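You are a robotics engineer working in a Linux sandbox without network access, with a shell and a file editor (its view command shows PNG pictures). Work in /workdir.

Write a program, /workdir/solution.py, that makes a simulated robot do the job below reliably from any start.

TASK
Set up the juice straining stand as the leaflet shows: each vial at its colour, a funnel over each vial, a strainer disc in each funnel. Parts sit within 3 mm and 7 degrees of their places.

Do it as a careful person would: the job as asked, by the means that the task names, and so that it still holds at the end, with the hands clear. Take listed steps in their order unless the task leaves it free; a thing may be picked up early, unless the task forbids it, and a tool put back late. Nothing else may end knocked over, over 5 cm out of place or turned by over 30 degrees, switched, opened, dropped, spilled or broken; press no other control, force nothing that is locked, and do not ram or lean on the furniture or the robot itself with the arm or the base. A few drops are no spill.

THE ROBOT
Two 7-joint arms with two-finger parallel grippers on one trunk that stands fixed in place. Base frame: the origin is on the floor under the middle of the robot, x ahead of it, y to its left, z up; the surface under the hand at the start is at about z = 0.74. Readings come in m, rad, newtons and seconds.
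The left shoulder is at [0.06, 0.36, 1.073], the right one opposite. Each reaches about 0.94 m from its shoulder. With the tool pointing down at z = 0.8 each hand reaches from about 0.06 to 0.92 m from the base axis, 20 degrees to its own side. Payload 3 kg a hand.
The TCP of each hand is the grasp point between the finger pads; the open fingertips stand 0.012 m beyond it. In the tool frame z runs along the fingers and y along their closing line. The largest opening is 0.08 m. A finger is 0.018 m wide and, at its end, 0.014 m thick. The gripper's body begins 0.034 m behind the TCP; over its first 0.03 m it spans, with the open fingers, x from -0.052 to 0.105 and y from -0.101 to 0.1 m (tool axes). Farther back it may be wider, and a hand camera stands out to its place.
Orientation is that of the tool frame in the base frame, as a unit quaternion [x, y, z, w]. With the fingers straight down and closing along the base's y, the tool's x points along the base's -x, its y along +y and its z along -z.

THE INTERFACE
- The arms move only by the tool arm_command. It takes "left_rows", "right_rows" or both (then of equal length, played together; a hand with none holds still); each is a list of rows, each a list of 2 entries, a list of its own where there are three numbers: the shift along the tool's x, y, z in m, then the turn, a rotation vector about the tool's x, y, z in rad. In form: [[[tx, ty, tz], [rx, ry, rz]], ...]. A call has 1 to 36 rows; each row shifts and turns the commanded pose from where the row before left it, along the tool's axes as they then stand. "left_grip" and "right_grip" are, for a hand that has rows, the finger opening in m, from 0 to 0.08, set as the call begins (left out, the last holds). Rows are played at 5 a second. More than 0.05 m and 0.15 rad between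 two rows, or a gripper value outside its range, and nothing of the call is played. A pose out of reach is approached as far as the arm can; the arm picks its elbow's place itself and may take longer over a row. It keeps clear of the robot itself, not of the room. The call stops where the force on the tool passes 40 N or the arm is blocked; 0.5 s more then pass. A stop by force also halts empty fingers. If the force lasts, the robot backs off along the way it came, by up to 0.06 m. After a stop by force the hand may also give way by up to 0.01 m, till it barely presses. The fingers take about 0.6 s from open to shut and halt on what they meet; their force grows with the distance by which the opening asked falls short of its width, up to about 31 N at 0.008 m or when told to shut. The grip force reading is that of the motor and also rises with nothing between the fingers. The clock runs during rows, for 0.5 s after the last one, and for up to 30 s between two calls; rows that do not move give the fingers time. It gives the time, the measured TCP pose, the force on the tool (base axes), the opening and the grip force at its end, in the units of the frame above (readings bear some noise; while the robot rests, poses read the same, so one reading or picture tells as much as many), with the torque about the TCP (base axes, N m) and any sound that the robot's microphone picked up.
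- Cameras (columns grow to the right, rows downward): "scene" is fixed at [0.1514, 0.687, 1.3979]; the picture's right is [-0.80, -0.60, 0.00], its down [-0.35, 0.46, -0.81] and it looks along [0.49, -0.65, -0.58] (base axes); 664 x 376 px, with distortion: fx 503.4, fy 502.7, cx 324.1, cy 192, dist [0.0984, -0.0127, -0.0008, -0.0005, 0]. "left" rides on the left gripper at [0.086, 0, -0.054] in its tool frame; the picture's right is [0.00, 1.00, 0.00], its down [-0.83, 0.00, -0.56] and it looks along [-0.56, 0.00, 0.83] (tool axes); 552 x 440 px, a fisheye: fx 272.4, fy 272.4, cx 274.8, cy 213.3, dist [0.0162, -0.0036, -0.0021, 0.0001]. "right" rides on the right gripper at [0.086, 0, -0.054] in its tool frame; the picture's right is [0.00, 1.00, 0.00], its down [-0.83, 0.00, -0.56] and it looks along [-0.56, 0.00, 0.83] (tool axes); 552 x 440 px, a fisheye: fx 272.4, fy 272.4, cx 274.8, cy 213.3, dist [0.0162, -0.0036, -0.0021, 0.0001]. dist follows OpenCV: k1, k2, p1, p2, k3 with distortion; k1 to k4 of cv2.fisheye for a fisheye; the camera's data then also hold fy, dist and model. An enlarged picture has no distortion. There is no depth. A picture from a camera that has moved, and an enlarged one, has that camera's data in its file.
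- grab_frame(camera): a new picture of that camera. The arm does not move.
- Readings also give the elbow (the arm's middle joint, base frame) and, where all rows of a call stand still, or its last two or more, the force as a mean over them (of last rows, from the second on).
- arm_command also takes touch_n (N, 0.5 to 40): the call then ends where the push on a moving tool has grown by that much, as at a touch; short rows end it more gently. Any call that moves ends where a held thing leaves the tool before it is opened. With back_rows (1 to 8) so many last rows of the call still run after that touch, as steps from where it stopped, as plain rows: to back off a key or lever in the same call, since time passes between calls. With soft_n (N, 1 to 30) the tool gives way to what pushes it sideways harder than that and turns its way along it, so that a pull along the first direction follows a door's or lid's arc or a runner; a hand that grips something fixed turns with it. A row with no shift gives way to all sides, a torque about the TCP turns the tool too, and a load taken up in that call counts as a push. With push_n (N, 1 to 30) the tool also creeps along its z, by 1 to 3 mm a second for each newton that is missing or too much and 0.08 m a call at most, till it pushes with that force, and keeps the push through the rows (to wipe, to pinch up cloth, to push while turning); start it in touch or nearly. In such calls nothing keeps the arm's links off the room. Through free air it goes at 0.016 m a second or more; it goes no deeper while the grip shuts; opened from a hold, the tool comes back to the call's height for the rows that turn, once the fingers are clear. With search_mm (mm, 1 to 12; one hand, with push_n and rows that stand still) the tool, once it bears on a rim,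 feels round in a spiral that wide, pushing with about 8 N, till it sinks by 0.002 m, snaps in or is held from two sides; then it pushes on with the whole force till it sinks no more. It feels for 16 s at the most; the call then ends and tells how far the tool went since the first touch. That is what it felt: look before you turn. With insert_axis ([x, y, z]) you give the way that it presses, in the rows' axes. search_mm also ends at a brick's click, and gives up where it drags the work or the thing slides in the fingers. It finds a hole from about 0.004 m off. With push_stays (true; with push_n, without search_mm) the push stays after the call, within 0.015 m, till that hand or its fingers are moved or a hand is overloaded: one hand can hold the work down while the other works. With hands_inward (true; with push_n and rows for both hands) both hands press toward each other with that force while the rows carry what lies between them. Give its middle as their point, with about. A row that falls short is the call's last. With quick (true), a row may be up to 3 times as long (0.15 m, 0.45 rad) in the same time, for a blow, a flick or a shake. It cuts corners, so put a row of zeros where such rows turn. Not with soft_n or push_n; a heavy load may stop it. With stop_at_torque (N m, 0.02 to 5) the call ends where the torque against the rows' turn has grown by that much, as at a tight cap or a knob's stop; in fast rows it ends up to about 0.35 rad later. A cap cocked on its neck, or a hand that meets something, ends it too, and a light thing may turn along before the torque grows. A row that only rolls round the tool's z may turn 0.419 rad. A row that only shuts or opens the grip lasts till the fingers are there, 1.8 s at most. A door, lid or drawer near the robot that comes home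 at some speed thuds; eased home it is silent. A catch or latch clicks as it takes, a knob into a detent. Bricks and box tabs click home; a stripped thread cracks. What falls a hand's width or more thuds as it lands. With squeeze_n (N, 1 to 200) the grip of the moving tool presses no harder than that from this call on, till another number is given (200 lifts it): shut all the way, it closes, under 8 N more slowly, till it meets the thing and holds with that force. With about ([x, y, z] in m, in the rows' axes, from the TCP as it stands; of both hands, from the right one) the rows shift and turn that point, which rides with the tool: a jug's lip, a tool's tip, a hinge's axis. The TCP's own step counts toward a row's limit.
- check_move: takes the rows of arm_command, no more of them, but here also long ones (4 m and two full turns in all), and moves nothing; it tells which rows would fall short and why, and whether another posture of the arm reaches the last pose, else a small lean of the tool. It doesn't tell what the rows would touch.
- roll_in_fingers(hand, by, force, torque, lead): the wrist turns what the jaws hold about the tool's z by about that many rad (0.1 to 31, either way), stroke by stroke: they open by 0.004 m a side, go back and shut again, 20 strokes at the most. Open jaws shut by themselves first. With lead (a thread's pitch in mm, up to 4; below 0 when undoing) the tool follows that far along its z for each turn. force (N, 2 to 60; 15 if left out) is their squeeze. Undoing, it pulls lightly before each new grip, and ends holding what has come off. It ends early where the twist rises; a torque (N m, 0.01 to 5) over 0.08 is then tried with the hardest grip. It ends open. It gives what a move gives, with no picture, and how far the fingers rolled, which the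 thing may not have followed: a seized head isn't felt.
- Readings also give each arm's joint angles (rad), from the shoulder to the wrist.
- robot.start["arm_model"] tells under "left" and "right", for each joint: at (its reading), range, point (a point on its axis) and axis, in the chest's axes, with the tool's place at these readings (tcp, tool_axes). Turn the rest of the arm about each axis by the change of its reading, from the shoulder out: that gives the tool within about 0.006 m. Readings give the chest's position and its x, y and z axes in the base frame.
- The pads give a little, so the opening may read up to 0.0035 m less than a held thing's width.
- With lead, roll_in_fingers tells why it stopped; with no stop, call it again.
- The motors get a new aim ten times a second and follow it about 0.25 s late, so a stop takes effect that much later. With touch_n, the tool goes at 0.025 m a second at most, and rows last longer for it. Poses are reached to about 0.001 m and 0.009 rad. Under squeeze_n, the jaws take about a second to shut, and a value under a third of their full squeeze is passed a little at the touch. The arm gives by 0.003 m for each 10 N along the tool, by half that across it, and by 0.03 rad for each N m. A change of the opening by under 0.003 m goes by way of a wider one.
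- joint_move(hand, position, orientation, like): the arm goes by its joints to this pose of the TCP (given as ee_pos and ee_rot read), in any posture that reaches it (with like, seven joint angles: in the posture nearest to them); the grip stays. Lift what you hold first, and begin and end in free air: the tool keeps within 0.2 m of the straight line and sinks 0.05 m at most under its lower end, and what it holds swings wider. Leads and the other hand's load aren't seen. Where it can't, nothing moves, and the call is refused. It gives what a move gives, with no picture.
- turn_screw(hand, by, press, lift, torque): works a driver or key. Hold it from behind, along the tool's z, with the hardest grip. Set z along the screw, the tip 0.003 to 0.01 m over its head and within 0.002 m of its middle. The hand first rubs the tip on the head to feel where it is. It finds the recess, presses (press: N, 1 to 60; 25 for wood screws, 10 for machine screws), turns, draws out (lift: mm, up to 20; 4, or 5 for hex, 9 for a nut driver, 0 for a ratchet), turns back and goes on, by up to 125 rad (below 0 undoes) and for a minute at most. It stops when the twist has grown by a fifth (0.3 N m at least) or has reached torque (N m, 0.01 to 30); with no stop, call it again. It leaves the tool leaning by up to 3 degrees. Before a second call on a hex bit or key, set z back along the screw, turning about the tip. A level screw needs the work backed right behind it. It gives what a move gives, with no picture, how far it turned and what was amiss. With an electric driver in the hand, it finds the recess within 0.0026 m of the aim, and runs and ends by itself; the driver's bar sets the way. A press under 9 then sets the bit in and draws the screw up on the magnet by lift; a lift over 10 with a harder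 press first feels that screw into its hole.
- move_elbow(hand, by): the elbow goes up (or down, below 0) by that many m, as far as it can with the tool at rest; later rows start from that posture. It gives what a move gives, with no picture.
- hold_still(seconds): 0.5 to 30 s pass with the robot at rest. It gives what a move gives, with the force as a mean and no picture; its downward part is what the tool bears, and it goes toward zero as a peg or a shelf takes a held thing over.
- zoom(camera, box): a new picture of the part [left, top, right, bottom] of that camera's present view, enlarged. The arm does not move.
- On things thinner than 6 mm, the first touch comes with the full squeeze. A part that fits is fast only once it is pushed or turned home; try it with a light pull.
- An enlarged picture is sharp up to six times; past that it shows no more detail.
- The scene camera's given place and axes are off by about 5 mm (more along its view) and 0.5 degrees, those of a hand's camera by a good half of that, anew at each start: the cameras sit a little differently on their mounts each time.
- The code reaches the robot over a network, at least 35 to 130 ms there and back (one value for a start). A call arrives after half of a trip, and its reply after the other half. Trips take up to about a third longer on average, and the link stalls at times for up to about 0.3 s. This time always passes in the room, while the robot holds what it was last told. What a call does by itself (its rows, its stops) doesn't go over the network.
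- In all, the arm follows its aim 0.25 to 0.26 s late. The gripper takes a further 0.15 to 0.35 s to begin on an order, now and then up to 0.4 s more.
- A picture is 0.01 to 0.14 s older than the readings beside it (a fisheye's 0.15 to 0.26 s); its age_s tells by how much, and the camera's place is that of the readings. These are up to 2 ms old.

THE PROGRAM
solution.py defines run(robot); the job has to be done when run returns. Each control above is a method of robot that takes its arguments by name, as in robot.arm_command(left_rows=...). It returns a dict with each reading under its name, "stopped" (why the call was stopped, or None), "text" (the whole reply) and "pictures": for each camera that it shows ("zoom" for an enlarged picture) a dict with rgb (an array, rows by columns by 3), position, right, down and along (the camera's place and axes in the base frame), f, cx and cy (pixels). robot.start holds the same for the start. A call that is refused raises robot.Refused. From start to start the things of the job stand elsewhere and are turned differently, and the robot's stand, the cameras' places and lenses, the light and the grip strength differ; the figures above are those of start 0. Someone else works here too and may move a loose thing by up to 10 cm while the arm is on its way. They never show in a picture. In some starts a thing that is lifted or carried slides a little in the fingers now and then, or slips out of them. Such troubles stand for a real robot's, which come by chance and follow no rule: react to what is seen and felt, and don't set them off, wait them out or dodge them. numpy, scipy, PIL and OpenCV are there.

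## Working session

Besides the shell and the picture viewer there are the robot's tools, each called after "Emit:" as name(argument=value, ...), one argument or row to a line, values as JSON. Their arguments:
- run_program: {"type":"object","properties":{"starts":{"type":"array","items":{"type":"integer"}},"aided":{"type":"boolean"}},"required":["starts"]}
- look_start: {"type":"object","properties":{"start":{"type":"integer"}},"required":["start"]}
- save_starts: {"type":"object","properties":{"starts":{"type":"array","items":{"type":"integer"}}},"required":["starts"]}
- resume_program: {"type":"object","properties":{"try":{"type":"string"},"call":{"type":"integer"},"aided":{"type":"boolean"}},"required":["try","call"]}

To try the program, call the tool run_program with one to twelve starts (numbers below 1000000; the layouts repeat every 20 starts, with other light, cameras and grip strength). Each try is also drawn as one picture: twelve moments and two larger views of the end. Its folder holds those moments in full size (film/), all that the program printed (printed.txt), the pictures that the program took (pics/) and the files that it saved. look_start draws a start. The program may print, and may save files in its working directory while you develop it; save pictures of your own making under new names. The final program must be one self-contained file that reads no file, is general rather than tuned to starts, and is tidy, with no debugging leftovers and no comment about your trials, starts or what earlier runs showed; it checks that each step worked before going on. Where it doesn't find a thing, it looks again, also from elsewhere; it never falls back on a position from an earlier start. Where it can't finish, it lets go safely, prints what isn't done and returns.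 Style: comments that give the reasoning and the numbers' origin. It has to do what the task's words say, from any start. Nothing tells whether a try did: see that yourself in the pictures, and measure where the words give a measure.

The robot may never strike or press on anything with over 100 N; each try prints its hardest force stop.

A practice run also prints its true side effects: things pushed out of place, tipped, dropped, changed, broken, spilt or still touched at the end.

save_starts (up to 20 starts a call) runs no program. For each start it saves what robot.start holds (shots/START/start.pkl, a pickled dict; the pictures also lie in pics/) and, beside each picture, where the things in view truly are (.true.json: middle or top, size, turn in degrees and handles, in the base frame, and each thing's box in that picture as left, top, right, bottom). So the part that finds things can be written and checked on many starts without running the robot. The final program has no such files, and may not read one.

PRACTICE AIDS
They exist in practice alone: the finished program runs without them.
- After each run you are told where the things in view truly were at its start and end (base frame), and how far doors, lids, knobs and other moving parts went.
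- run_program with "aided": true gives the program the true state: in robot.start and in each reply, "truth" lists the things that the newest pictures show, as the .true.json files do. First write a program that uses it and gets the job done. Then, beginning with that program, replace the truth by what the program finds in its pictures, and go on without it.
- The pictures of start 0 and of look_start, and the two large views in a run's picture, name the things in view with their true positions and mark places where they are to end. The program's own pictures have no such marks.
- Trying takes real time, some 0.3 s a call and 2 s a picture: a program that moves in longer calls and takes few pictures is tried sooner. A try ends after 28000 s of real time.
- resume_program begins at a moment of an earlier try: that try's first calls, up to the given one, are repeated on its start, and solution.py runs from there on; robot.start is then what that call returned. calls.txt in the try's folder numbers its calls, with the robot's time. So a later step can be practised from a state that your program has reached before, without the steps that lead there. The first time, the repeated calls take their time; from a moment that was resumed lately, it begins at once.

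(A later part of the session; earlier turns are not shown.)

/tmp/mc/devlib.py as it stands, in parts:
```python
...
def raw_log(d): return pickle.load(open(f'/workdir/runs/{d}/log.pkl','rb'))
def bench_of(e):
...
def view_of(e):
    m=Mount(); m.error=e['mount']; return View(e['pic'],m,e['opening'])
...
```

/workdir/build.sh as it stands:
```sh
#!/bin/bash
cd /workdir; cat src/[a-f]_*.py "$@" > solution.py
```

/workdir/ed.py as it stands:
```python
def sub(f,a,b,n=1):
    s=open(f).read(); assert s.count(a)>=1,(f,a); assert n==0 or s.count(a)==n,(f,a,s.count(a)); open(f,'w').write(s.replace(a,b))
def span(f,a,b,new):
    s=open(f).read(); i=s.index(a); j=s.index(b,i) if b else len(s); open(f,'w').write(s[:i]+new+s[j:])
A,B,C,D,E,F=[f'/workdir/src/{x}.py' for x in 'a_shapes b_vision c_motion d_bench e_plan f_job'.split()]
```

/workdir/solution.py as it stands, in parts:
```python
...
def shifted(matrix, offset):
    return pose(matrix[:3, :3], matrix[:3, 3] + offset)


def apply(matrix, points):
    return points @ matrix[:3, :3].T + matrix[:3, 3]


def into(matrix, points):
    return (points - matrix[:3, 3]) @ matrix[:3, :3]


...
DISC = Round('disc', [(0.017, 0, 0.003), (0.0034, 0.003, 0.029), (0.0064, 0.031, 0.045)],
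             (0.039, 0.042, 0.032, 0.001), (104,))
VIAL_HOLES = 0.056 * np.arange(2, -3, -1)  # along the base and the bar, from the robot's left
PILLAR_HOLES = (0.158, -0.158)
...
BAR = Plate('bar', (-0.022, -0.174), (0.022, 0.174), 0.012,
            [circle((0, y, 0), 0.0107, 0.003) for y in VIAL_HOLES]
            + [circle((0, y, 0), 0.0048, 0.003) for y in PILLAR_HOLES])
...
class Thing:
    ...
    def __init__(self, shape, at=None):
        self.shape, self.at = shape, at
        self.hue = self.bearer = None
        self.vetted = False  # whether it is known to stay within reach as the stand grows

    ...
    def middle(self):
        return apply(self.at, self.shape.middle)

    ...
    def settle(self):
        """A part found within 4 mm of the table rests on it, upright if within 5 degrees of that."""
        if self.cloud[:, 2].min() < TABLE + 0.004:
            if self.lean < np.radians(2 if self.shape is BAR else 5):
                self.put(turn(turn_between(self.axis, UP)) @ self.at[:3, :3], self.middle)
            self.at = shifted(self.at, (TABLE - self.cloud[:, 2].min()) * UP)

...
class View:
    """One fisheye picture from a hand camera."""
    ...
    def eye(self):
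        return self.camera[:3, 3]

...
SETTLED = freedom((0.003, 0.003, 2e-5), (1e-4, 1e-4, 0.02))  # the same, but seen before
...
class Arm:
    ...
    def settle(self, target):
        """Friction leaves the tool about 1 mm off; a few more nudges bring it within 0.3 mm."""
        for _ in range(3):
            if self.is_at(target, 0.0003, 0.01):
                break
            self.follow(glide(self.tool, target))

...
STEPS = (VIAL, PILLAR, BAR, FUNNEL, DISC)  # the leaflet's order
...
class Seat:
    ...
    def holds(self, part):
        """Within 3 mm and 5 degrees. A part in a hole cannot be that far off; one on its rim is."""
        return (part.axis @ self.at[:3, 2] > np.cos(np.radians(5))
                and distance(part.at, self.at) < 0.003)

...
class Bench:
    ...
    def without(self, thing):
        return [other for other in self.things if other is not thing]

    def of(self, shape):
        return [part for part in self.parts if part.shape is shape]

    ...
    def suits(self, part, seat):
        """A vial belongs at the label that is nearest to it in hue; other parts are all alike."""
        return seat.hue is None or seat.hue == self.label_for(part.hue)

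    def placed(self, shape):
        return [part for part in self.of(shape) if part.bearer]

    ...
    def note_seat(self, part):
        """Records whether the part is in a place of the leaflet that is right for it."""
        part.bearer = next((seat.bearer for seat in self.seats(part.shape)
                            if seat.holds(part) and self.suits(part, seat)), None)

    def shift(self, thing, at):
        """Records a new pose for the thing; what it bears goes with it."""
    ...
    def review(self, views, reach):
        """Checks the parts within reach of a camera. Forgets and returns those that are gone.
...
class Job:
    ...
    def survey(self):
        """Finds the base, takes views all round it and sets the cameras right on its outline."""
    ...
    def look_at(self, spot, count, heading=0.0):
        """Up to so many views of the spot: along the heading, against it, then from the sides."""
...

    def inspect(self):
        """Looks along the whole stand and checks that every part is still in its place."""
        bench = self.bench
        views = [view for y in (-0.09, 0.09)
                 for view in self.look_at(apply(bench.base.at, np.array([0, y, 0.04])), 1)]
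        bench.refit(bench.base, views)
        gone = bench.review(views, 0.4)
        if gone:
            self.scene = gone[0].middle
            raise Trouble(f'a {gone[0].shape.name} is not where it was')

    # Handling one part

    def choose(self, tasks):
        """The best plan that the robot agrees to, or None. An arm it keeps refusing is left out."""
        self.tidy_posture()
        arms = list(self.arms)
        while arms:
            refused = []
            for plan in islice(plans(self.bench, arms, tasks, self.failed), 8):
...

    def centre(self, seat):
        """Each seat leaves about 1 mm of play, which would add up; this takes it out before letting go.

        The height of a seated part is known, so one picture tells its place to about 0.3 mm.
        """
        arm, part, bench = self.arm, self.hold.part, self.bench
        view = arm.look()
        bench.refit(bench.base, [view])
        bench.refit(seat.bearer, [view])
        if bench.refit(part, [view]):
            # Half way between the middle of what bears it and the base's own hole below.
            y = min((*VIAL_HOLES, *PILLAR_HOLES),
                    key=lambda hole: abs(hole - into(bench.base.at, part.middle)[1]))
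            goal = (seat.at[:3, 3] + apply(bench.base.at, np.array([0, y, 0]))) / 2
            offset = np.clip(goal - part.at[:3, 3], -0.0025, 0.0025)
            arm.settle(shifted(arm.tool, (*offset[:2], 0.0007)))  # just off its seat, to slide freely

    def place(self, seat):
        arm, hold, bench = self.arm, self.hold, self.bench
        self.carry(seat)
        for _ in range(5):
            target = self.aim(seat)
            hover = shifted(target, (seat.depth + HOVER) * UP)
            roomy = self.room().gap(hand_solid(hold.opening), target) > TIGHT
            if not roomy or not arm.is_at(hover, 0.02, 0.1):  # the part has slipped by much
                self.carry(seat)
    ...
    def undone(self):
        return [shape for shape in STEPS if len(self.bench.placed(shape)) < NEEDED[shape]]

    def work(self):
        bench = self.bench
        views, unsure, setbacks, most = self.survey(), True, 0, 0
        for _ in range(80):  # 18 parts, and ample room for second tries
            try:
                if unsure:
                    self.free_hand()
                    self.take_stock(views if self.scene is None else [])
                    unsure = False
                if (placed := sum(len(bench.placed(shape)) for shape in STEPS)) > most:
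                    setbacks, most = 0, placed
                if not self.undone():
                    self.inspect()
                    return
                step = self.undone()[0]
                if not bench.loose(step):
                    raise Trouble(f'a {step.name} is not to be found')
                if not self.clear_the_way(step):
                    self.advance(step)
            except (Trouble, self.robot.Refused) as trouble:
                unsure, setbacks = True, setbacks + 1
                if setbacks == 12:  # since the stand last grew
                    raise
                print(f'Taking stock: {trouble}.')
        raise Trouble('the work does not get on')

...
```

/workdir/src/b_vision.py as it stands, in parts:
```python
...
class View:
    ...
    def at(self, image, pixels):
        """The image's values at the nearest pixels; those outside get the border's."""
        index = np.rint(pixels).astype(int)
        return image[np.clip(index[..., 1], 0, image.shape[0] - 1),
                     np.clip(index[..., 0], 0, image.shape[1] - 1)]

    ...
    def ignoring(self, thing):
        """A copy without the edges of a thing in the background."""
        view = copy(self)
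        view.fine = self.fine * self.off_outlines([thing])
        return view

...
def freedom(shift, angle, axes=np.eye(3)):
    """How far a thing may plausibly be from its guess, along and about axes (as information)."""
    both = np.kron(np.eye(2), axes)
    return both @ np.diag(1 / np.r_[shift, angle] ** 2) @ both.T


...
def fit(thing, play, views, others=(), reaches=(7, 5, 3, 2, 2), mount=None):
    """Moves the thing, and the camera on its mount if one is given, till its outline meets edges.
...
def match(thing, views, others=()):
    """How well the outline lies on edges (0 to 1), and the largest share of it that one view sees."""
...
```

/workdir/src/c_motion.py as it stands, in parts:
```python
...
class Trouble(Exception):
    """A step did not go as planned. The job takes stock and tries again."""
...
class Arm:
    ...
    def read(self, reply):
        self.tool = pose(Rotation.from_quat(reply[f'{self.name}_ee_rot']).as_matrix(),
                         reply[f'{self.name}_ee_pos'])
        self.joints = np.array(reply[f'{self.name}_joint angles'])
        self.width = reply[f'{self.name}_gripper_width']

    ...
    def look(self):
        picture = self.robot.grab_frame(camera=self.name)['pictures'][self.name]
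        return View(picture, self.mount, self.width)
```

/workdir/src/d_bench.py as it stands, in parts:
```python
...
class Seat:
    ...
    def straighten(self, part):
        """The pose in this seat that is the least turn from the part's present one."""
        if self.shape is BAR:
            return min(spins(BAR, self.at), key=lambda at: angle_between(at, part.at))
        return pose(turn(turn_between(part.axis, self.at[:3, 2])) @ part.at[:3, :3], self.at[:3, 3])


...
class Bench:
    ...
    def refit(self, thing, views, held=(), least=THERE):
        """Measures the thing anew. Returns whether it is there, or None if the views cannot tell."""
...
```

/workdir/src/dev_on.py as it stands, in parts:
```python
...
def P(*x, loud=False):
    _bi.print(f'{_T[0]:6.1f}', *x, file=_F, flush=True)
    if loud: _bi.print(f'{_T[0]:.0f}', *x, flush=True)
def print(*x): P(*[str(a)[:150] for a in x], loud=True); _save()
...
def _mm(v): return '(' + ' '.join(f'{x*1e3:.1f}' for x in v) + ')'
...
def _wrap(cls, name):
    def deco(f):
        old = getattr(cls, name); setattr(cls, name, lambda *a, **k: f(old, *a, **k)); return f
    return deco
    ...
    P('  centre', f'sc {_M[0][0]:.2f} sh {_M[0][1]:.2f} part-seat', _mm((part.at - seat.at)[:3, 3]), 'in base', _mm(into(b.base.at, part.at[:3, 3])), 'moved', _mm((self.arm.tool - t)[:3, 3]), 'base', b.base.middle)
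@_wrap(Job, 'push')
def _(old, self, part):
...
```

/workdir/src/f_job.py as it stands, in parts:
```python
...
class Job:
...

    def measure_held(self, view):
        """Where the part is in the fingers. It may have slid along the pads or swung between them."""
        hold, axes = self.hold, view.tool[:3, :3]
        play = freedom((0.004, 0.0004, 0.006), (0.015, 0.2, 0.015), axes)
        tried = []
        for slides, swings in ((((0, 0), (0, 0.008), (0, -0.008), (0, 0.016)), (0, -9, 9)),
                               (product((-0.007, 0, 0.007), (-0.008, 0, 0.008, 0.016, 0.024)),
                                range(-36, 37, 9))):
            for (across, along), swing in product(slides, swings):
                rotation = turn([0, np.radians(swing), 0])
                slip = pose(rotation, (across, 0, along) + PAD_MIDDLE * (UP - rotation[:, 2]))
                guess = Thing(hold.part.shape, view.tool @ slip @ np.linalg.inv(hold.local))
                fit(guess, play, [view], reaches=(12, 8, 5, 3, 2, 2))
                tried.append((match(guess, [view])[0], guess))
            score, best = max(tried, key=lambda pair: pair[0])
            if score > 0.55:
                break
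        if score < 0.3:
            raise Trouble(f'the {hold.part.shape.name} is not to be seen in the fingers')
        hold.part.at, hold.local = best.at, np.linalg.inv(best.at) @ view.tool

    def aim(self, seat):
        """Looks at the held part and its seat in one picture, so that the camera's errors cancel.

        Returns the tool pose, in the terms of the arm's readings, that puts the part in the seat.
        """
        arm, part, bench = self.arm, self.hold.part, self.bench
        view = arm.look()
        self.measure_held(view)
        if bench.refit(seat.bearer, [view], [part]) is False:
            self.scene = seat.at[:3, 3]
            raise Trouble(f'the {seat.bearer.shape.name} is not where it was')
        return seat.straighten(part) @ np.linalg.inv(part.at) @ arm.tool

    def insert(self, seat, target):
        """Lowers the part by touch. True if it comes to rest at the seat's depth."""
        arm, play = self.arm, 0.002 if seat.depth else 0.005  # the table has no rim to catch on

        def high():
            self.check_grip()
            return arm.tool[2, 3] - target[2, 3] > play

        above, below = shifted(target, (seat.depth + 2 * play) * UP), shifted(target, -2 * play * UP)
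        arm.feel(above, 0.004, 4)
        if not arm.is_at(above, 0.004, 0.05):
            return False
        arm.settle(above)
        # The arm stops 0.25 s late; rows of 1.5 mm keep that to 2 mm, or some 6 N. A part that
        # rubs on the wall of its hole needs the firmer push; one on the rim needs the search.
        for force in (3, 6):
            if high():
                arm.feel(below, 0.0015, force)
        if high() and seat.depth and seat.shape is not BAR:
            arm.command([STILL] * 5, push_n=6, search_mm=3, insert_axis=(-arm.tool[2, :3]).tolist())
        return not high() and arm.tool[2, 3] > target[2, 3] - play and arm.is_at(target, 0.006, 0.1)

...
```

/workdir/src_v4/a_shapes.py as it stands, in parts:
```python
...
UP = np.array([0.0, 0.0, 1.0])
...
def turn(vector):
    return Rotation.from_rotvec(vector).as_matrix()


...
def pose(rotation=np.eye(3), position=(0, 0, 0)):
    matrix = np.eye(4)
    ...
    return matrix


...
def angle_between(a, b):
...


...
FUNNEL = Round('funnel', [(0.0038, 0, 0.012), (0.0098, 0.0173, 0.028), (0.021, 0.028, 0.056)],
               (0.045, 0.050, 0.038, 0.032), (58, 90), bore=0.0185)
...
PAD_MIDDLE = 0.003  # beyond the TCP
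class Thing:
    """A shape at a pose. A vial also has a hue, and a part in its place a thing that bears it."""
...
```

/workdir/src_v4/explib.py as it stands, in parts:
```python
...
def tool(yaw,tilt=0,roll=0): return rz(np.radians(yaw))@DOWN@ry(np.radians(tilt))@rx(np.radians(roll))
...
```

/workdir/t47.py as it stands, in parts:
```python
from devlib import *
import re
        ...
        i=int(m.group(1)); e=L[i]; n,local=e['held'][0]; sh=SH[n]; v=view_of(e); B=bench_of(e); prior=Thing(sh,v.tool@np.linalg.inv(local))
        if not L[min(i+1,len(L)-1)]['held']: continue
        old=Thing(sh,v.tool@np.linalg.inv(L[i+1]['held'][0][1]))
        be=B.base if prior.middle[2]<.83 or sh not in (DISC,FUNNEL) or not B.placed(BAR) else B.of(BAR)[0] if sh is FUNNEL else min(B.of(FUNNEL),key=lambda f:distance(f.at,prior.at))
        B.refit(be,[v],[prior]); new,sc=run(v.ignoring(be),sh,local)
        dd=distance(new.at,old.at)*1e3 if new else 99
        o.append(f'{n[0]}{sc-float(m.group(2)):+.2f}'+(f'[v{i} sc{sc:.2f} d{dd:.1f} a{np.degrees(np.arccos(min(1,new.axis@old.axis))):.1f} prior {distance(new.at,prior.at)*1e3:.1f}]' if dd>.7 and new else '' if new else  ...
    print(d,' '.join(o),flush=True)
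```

```bash
cd /workdir; export OMP_NUM_THREADS=1 OPENBLAS_NUM_THREADS=1; cat > e10.py <<'EOF'
from ed import *
span(F,'    def measure_held(self, view):','    def insert(self','''    def measure_held(self, view):
        """Where the part is in the fingers. It may have slid along the pads or swung between them.

        Seen along its axis a part looks much the same after a swing, so the likelier pose wins:
        a slide of 0.01 m or a swing of 10 degrees has to earn 0.05 of match.
        """
        hold, axes = self.hold, view.tool[:3, :3]
        before, tried = Thing(hold.part.shape, view.tool @ np.linalg.inv(hold.local)), []
        likely = product(np.outer((0, 0.008, -0.008, 0.016), -axes[2]), (0, -9, 9))  # by its weight
        others = product(product((-0.007, 0, 0.007), [0], (-0.008, 0, 0.008, 0.016, 0.024)),
                         range(-36, 37, 9))
        for slips in (likely, others):
            for slide, swing in slips:
                rotation = turn([0, np.radians(swing), 0])
                slip = pose(rotation, slide + PAD_MIDDLE * (UP - rotation[:, 2]))
                for play in (0.2,) if swing else (0.2, 0.001):
                    guess = Thing(before.shape, view.tool @ slip @ np.linalg.inv(hold.local))
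                    fit(guess, freedom((0.004, 0.0004, 0.006), (0.015, play, 0.015), axes), [view],
                        reaches=(12, 8, 5, 3, 2, 2))
                    score = match(guess, [view])[0]
                    tried.append((score - 5 * np.linalg.norm(guess.middle - before.middle)
                                  - 0.3 * angle_between(guess.at, before.at), score, guess))
            _, score, best = max(tried, key=lambda entry: entry[0])
            if score > 0.55:
                break
        if score < 0.3:
            raise Trouble(f'the {hold.part.shape.name} is not to be seen in the fingers')
        hold.part.at, hold.local = best.at, np.linalg.inv(best.at) @ view.tool

    def aim(self, seat):
        """Looks at the held part and its seat in one picture, so that the camera's errors cancel.

        Returns the tool pose, in the terms of the arm's readings, that puts the part in the seat.
        """
        arm, part, bench = self.arm, self.hold.part, self.bench
        view = arm.look()
        if seat.bearer.shape is FUNNEL:  # its rim could pass for the disc's
            part.at = view.tool @ np.linalg.inv(self.hold.local)
            bench.refit(seat.bearer, [view], [part])
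            self.measure_held(view.ignoring(seat.bearer))
        else:
            self.measure_held(view)
        if bench.refit(seat.bearer, [view], [part]) is False:
            self.scene = seat.at[:3, 3]
            raise Trouble(f'the {seat.bearer.shape.name} is not where it was')
        return seat.straighten(part) @ np.linalg.inv(part.at) @ arm.tool

''')
EOF
python e10.py; ./build.sh; python - <<'EOF'
s=open('t47.py').read()
s=s.replace("        if not L[min(i+1,len(L)-1)]['held']: continue","        if i+1>=len(L) or not L[i+1]['held']: continue")
s=s.replace("v.ignoring(be)","v.ignoring(be) if be.shape is FUNNEL else v").replace("o.append(f'{n[0]}{sc-float(m.group(2)):+.2f}'+(","o.append(f'{n[0]}'+(")
open('t47.py','w').write(s)
EOF
(python t47.py 016_start81 016_start82 016_start85 016_start96 015_start64 015_start68 013_start54 > /tmp/a.txt &  python t47.py 016_start80 016_start86 016_start97 015_start65 015_start69 013_start46 > /tmp/b.txt; wait); cat /tmp/a.txt /tmp/b.txt
```

```text
016_start81 v v v v v p p b f f f f f d d[v79 sc0.49 d8.7 a8.7 prior 2.3] d[v80 sc0.51 d10.2 a13.0 prior 8.4] d[v81 sc0.50 d9.8 a0.8 prior 10.5] d[v82 sc0.53 d16.1 a4.5 prior 11.8] d[v83 sc0.56 d4.5 a4.9 prior 13.6] d d d[v95 sc0.50 d9.5 a5.6 prior 1.9] d[v96 sc0.47 d14.9 a2.2 prior 12.1] d[v97 sc0.63 d17.2 a1.5 prior 12.5] d d d d[v113 sc0.50 d2.6 a0.8 prior 3.2]
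016_start82 v v v v v p p b f[v57 sc0.85 d7.9 a8.4 prior 0.6] f f[v59 sc0.86 d6.6 a6.9 prior 0.1] f f f f f d d[v112 sc0.69 d1.9 a1.7 prior 1.2] d d[v120 sc0.70 d1.6 a1.7 prior 1.4] d
016_start85 v[v20 sc0.80 d1.0 a3.7 prior 1.5] v v v v p p b b f f f f f d[v75 sc0.60 d1.6 a1.3 prior 7.9] d d[v83 sc0.64 d1.1 a1.0 prior 1.3] d d
016_start96 v v v v v p p b f f f f f d[v77 sc0.68 d1.8 a0.4 prior 0.4] d d d d
015_start64 v v v v v p p b f f f f f d[v112 sc0.65 d0.9 a1.0 prior 0.7] d d d d
015_start68 v v v v v v v p b f f f f f d d d d d
013_start54 v[v55 sc0.58 d4.0 a0.8 prior 34.2]
016_start80 v v v v v p p b f f f f f d d d d d
016_start86 v v v v v p p b f f f f f d d d[v104 sc0.63 d0.8 a0.3 prior 1.1] d d
016_start97 v v v v v p p b f f f f f d d d[v88 sc0.72 d3.9 a2.1 prior 1.1] d d
015_start65 v v v[v48 sc0.78 d1.0 a0.8 prior 0.6] v v p p b f f f f f f f f f f d d d d d d d d
015_start69 v v v v v p p b f[v92 sc0.57 d1.3 a2.3 prior 1.0] f f f f d d[v120 sc0.64 d1.4 a1.3 prior 0.5] d[v124 sc0.55 d1.9 a2.8 prior 1.4] d d
013_start46 v v[v28 sc0.82 d0.9 a0.5 prior 15.5] v v p p f f f f
```

```bash
cd /workdir; export OMP_NUM_THREADS=1 OPENBLAS_NUM_THREADS=1; cat > e11.py <<'EOF'
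from ed import *
sub(A,'''        self.vetted = False''','''        self.base_at = np.eye(4)  # of a thing that bears others: the base's pose in its frame
        self.vetted = False''')
sub(D,'''                            if seat.holds(part) and self.suits(part, seat)), None)
''','''                            if seat.holds(part) and self.suits(part, seat)), None)
        part.base_at = np.linalg.inv(part.at) @ self.base.at
''')
span(F,'    def inspect(self):','    # Handling one part','''    def inspect(self):
        """Looks along the whole stand and checks that every part is still in its place.

        With all the base in view, this also tells to 0.2 mm how the bar and funnels stand to it.
        """
        bench = self.bench
        views = [view for y in (-0.09, 0.09)
                 for view in self.look_at(apply(bench.base.at, np.array([0, y, 0.04])), 1)]
        bench.refit(bench.base, views)
        gone = bench.review(views, 0.4)
        if gone:
            self.scene = gone[0].middle
            raise Trouble(f'a {gone[0].shape.name} is not where it was')
        for part in bench.placed(BAR) + bench.placed(FUNNEL):
            bench.refit(part, views)
            part.base_at = np.linalg.inv(part.at) @ bench.base.at

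''')
span(F,'    def centre(self, seat):','    def place(self','''    def centre(self, seat):
        """Shifts a seated part over its hole in the base, or each seat's 1 mm of play would add up.

        The height of a seated part is known, so one picture tells its place to about 0.6 mm.
        """
        arm, part, bench = self.arm, self.hold.part, self.bench
        view = arm.look()
        bench.refit(seat.bearer, [view])
        if bench.refit(part, [view]):
            base = seat.bearer.at @ seat.bearer.base_at  # the base itself is mostly hidden
            x, y, _ = into(base, part.middle)
            aside = min(np.r_[VIAL_HOLES, PILLAR_HOLES] - y, key=abs)
            offset = base[:3, :2] @ np.clip((-x, aside), -0.002, 0.002)
            arm.settle(shifted(arm.tool, offset + 0.0007 * UP))  # just off its seat, to slide freely

''')
sub(F,'''                if not self.undone():
                    self.inspect()
                    return
                step = self.undone()[0]
''','''                step = next(iter(self.undone()), None)
                if step is not begun:
                    self.inspect()
                    begun = step
                if step is None:
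                    return
''')
sub(F,"views, unsure, setbacks, most = self.survey(), True, 0, 0","views, unsure, begun, setbacks, most = self.survey(), True, STEPS[0], 0, 0")
sub('/workdir/src/dev_on.py','''@_wrap(Job, 'push')''','''@_wrap(Job, 'inspect')
def _(old, self):
    old(self); b = self.bench; o = []
    V = [View.__new__(View) for _ in range(0)]
    P('inspect', len(_LOG) - 1, *[p.shape.name[0] + _mm(into(b.base.at, p.at[:3, 3])[:2]) for p in b.placed(BAR) + b.placed(FUNNEL)])
@_wrap(Job, 'push')''')
EOF
python e11.py; sed -i '/View.__new__/d' src/dev_on.py; ./build.sh; cat > t48.py <<'EOF'
from devlib import *
# final offsets from the last two (inspection) views
for d in sys.argv[1:]:
    L=raw_log(d); V=[view_of(e) for e in L[-2:]]; B=bench_of(L[-1]); B.refit(B.base,V); o=d[4:]
    for sh in (BAR,FUNNEL,DISC):
        o+=' '+sh.name[0]
        for p in sorted(B.of(sh),key=lambda p:-p.middle[1]):
            t=Thing(sh,p.at); fit(t,SETTLED,V,B.without(p)); x,y,_=into(B.base.at,t.middle)*1e3; y=min(y-VIAL_HOLES*1e3,key=abs); o+=f' {x:.1f},{y:.1f}'
    print(o,flush=True)
EOF
./build.sh src/dev_on.py; python -c "import ast;ast.parse(open('solution.py').read())"
```

```text
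(no output)
```

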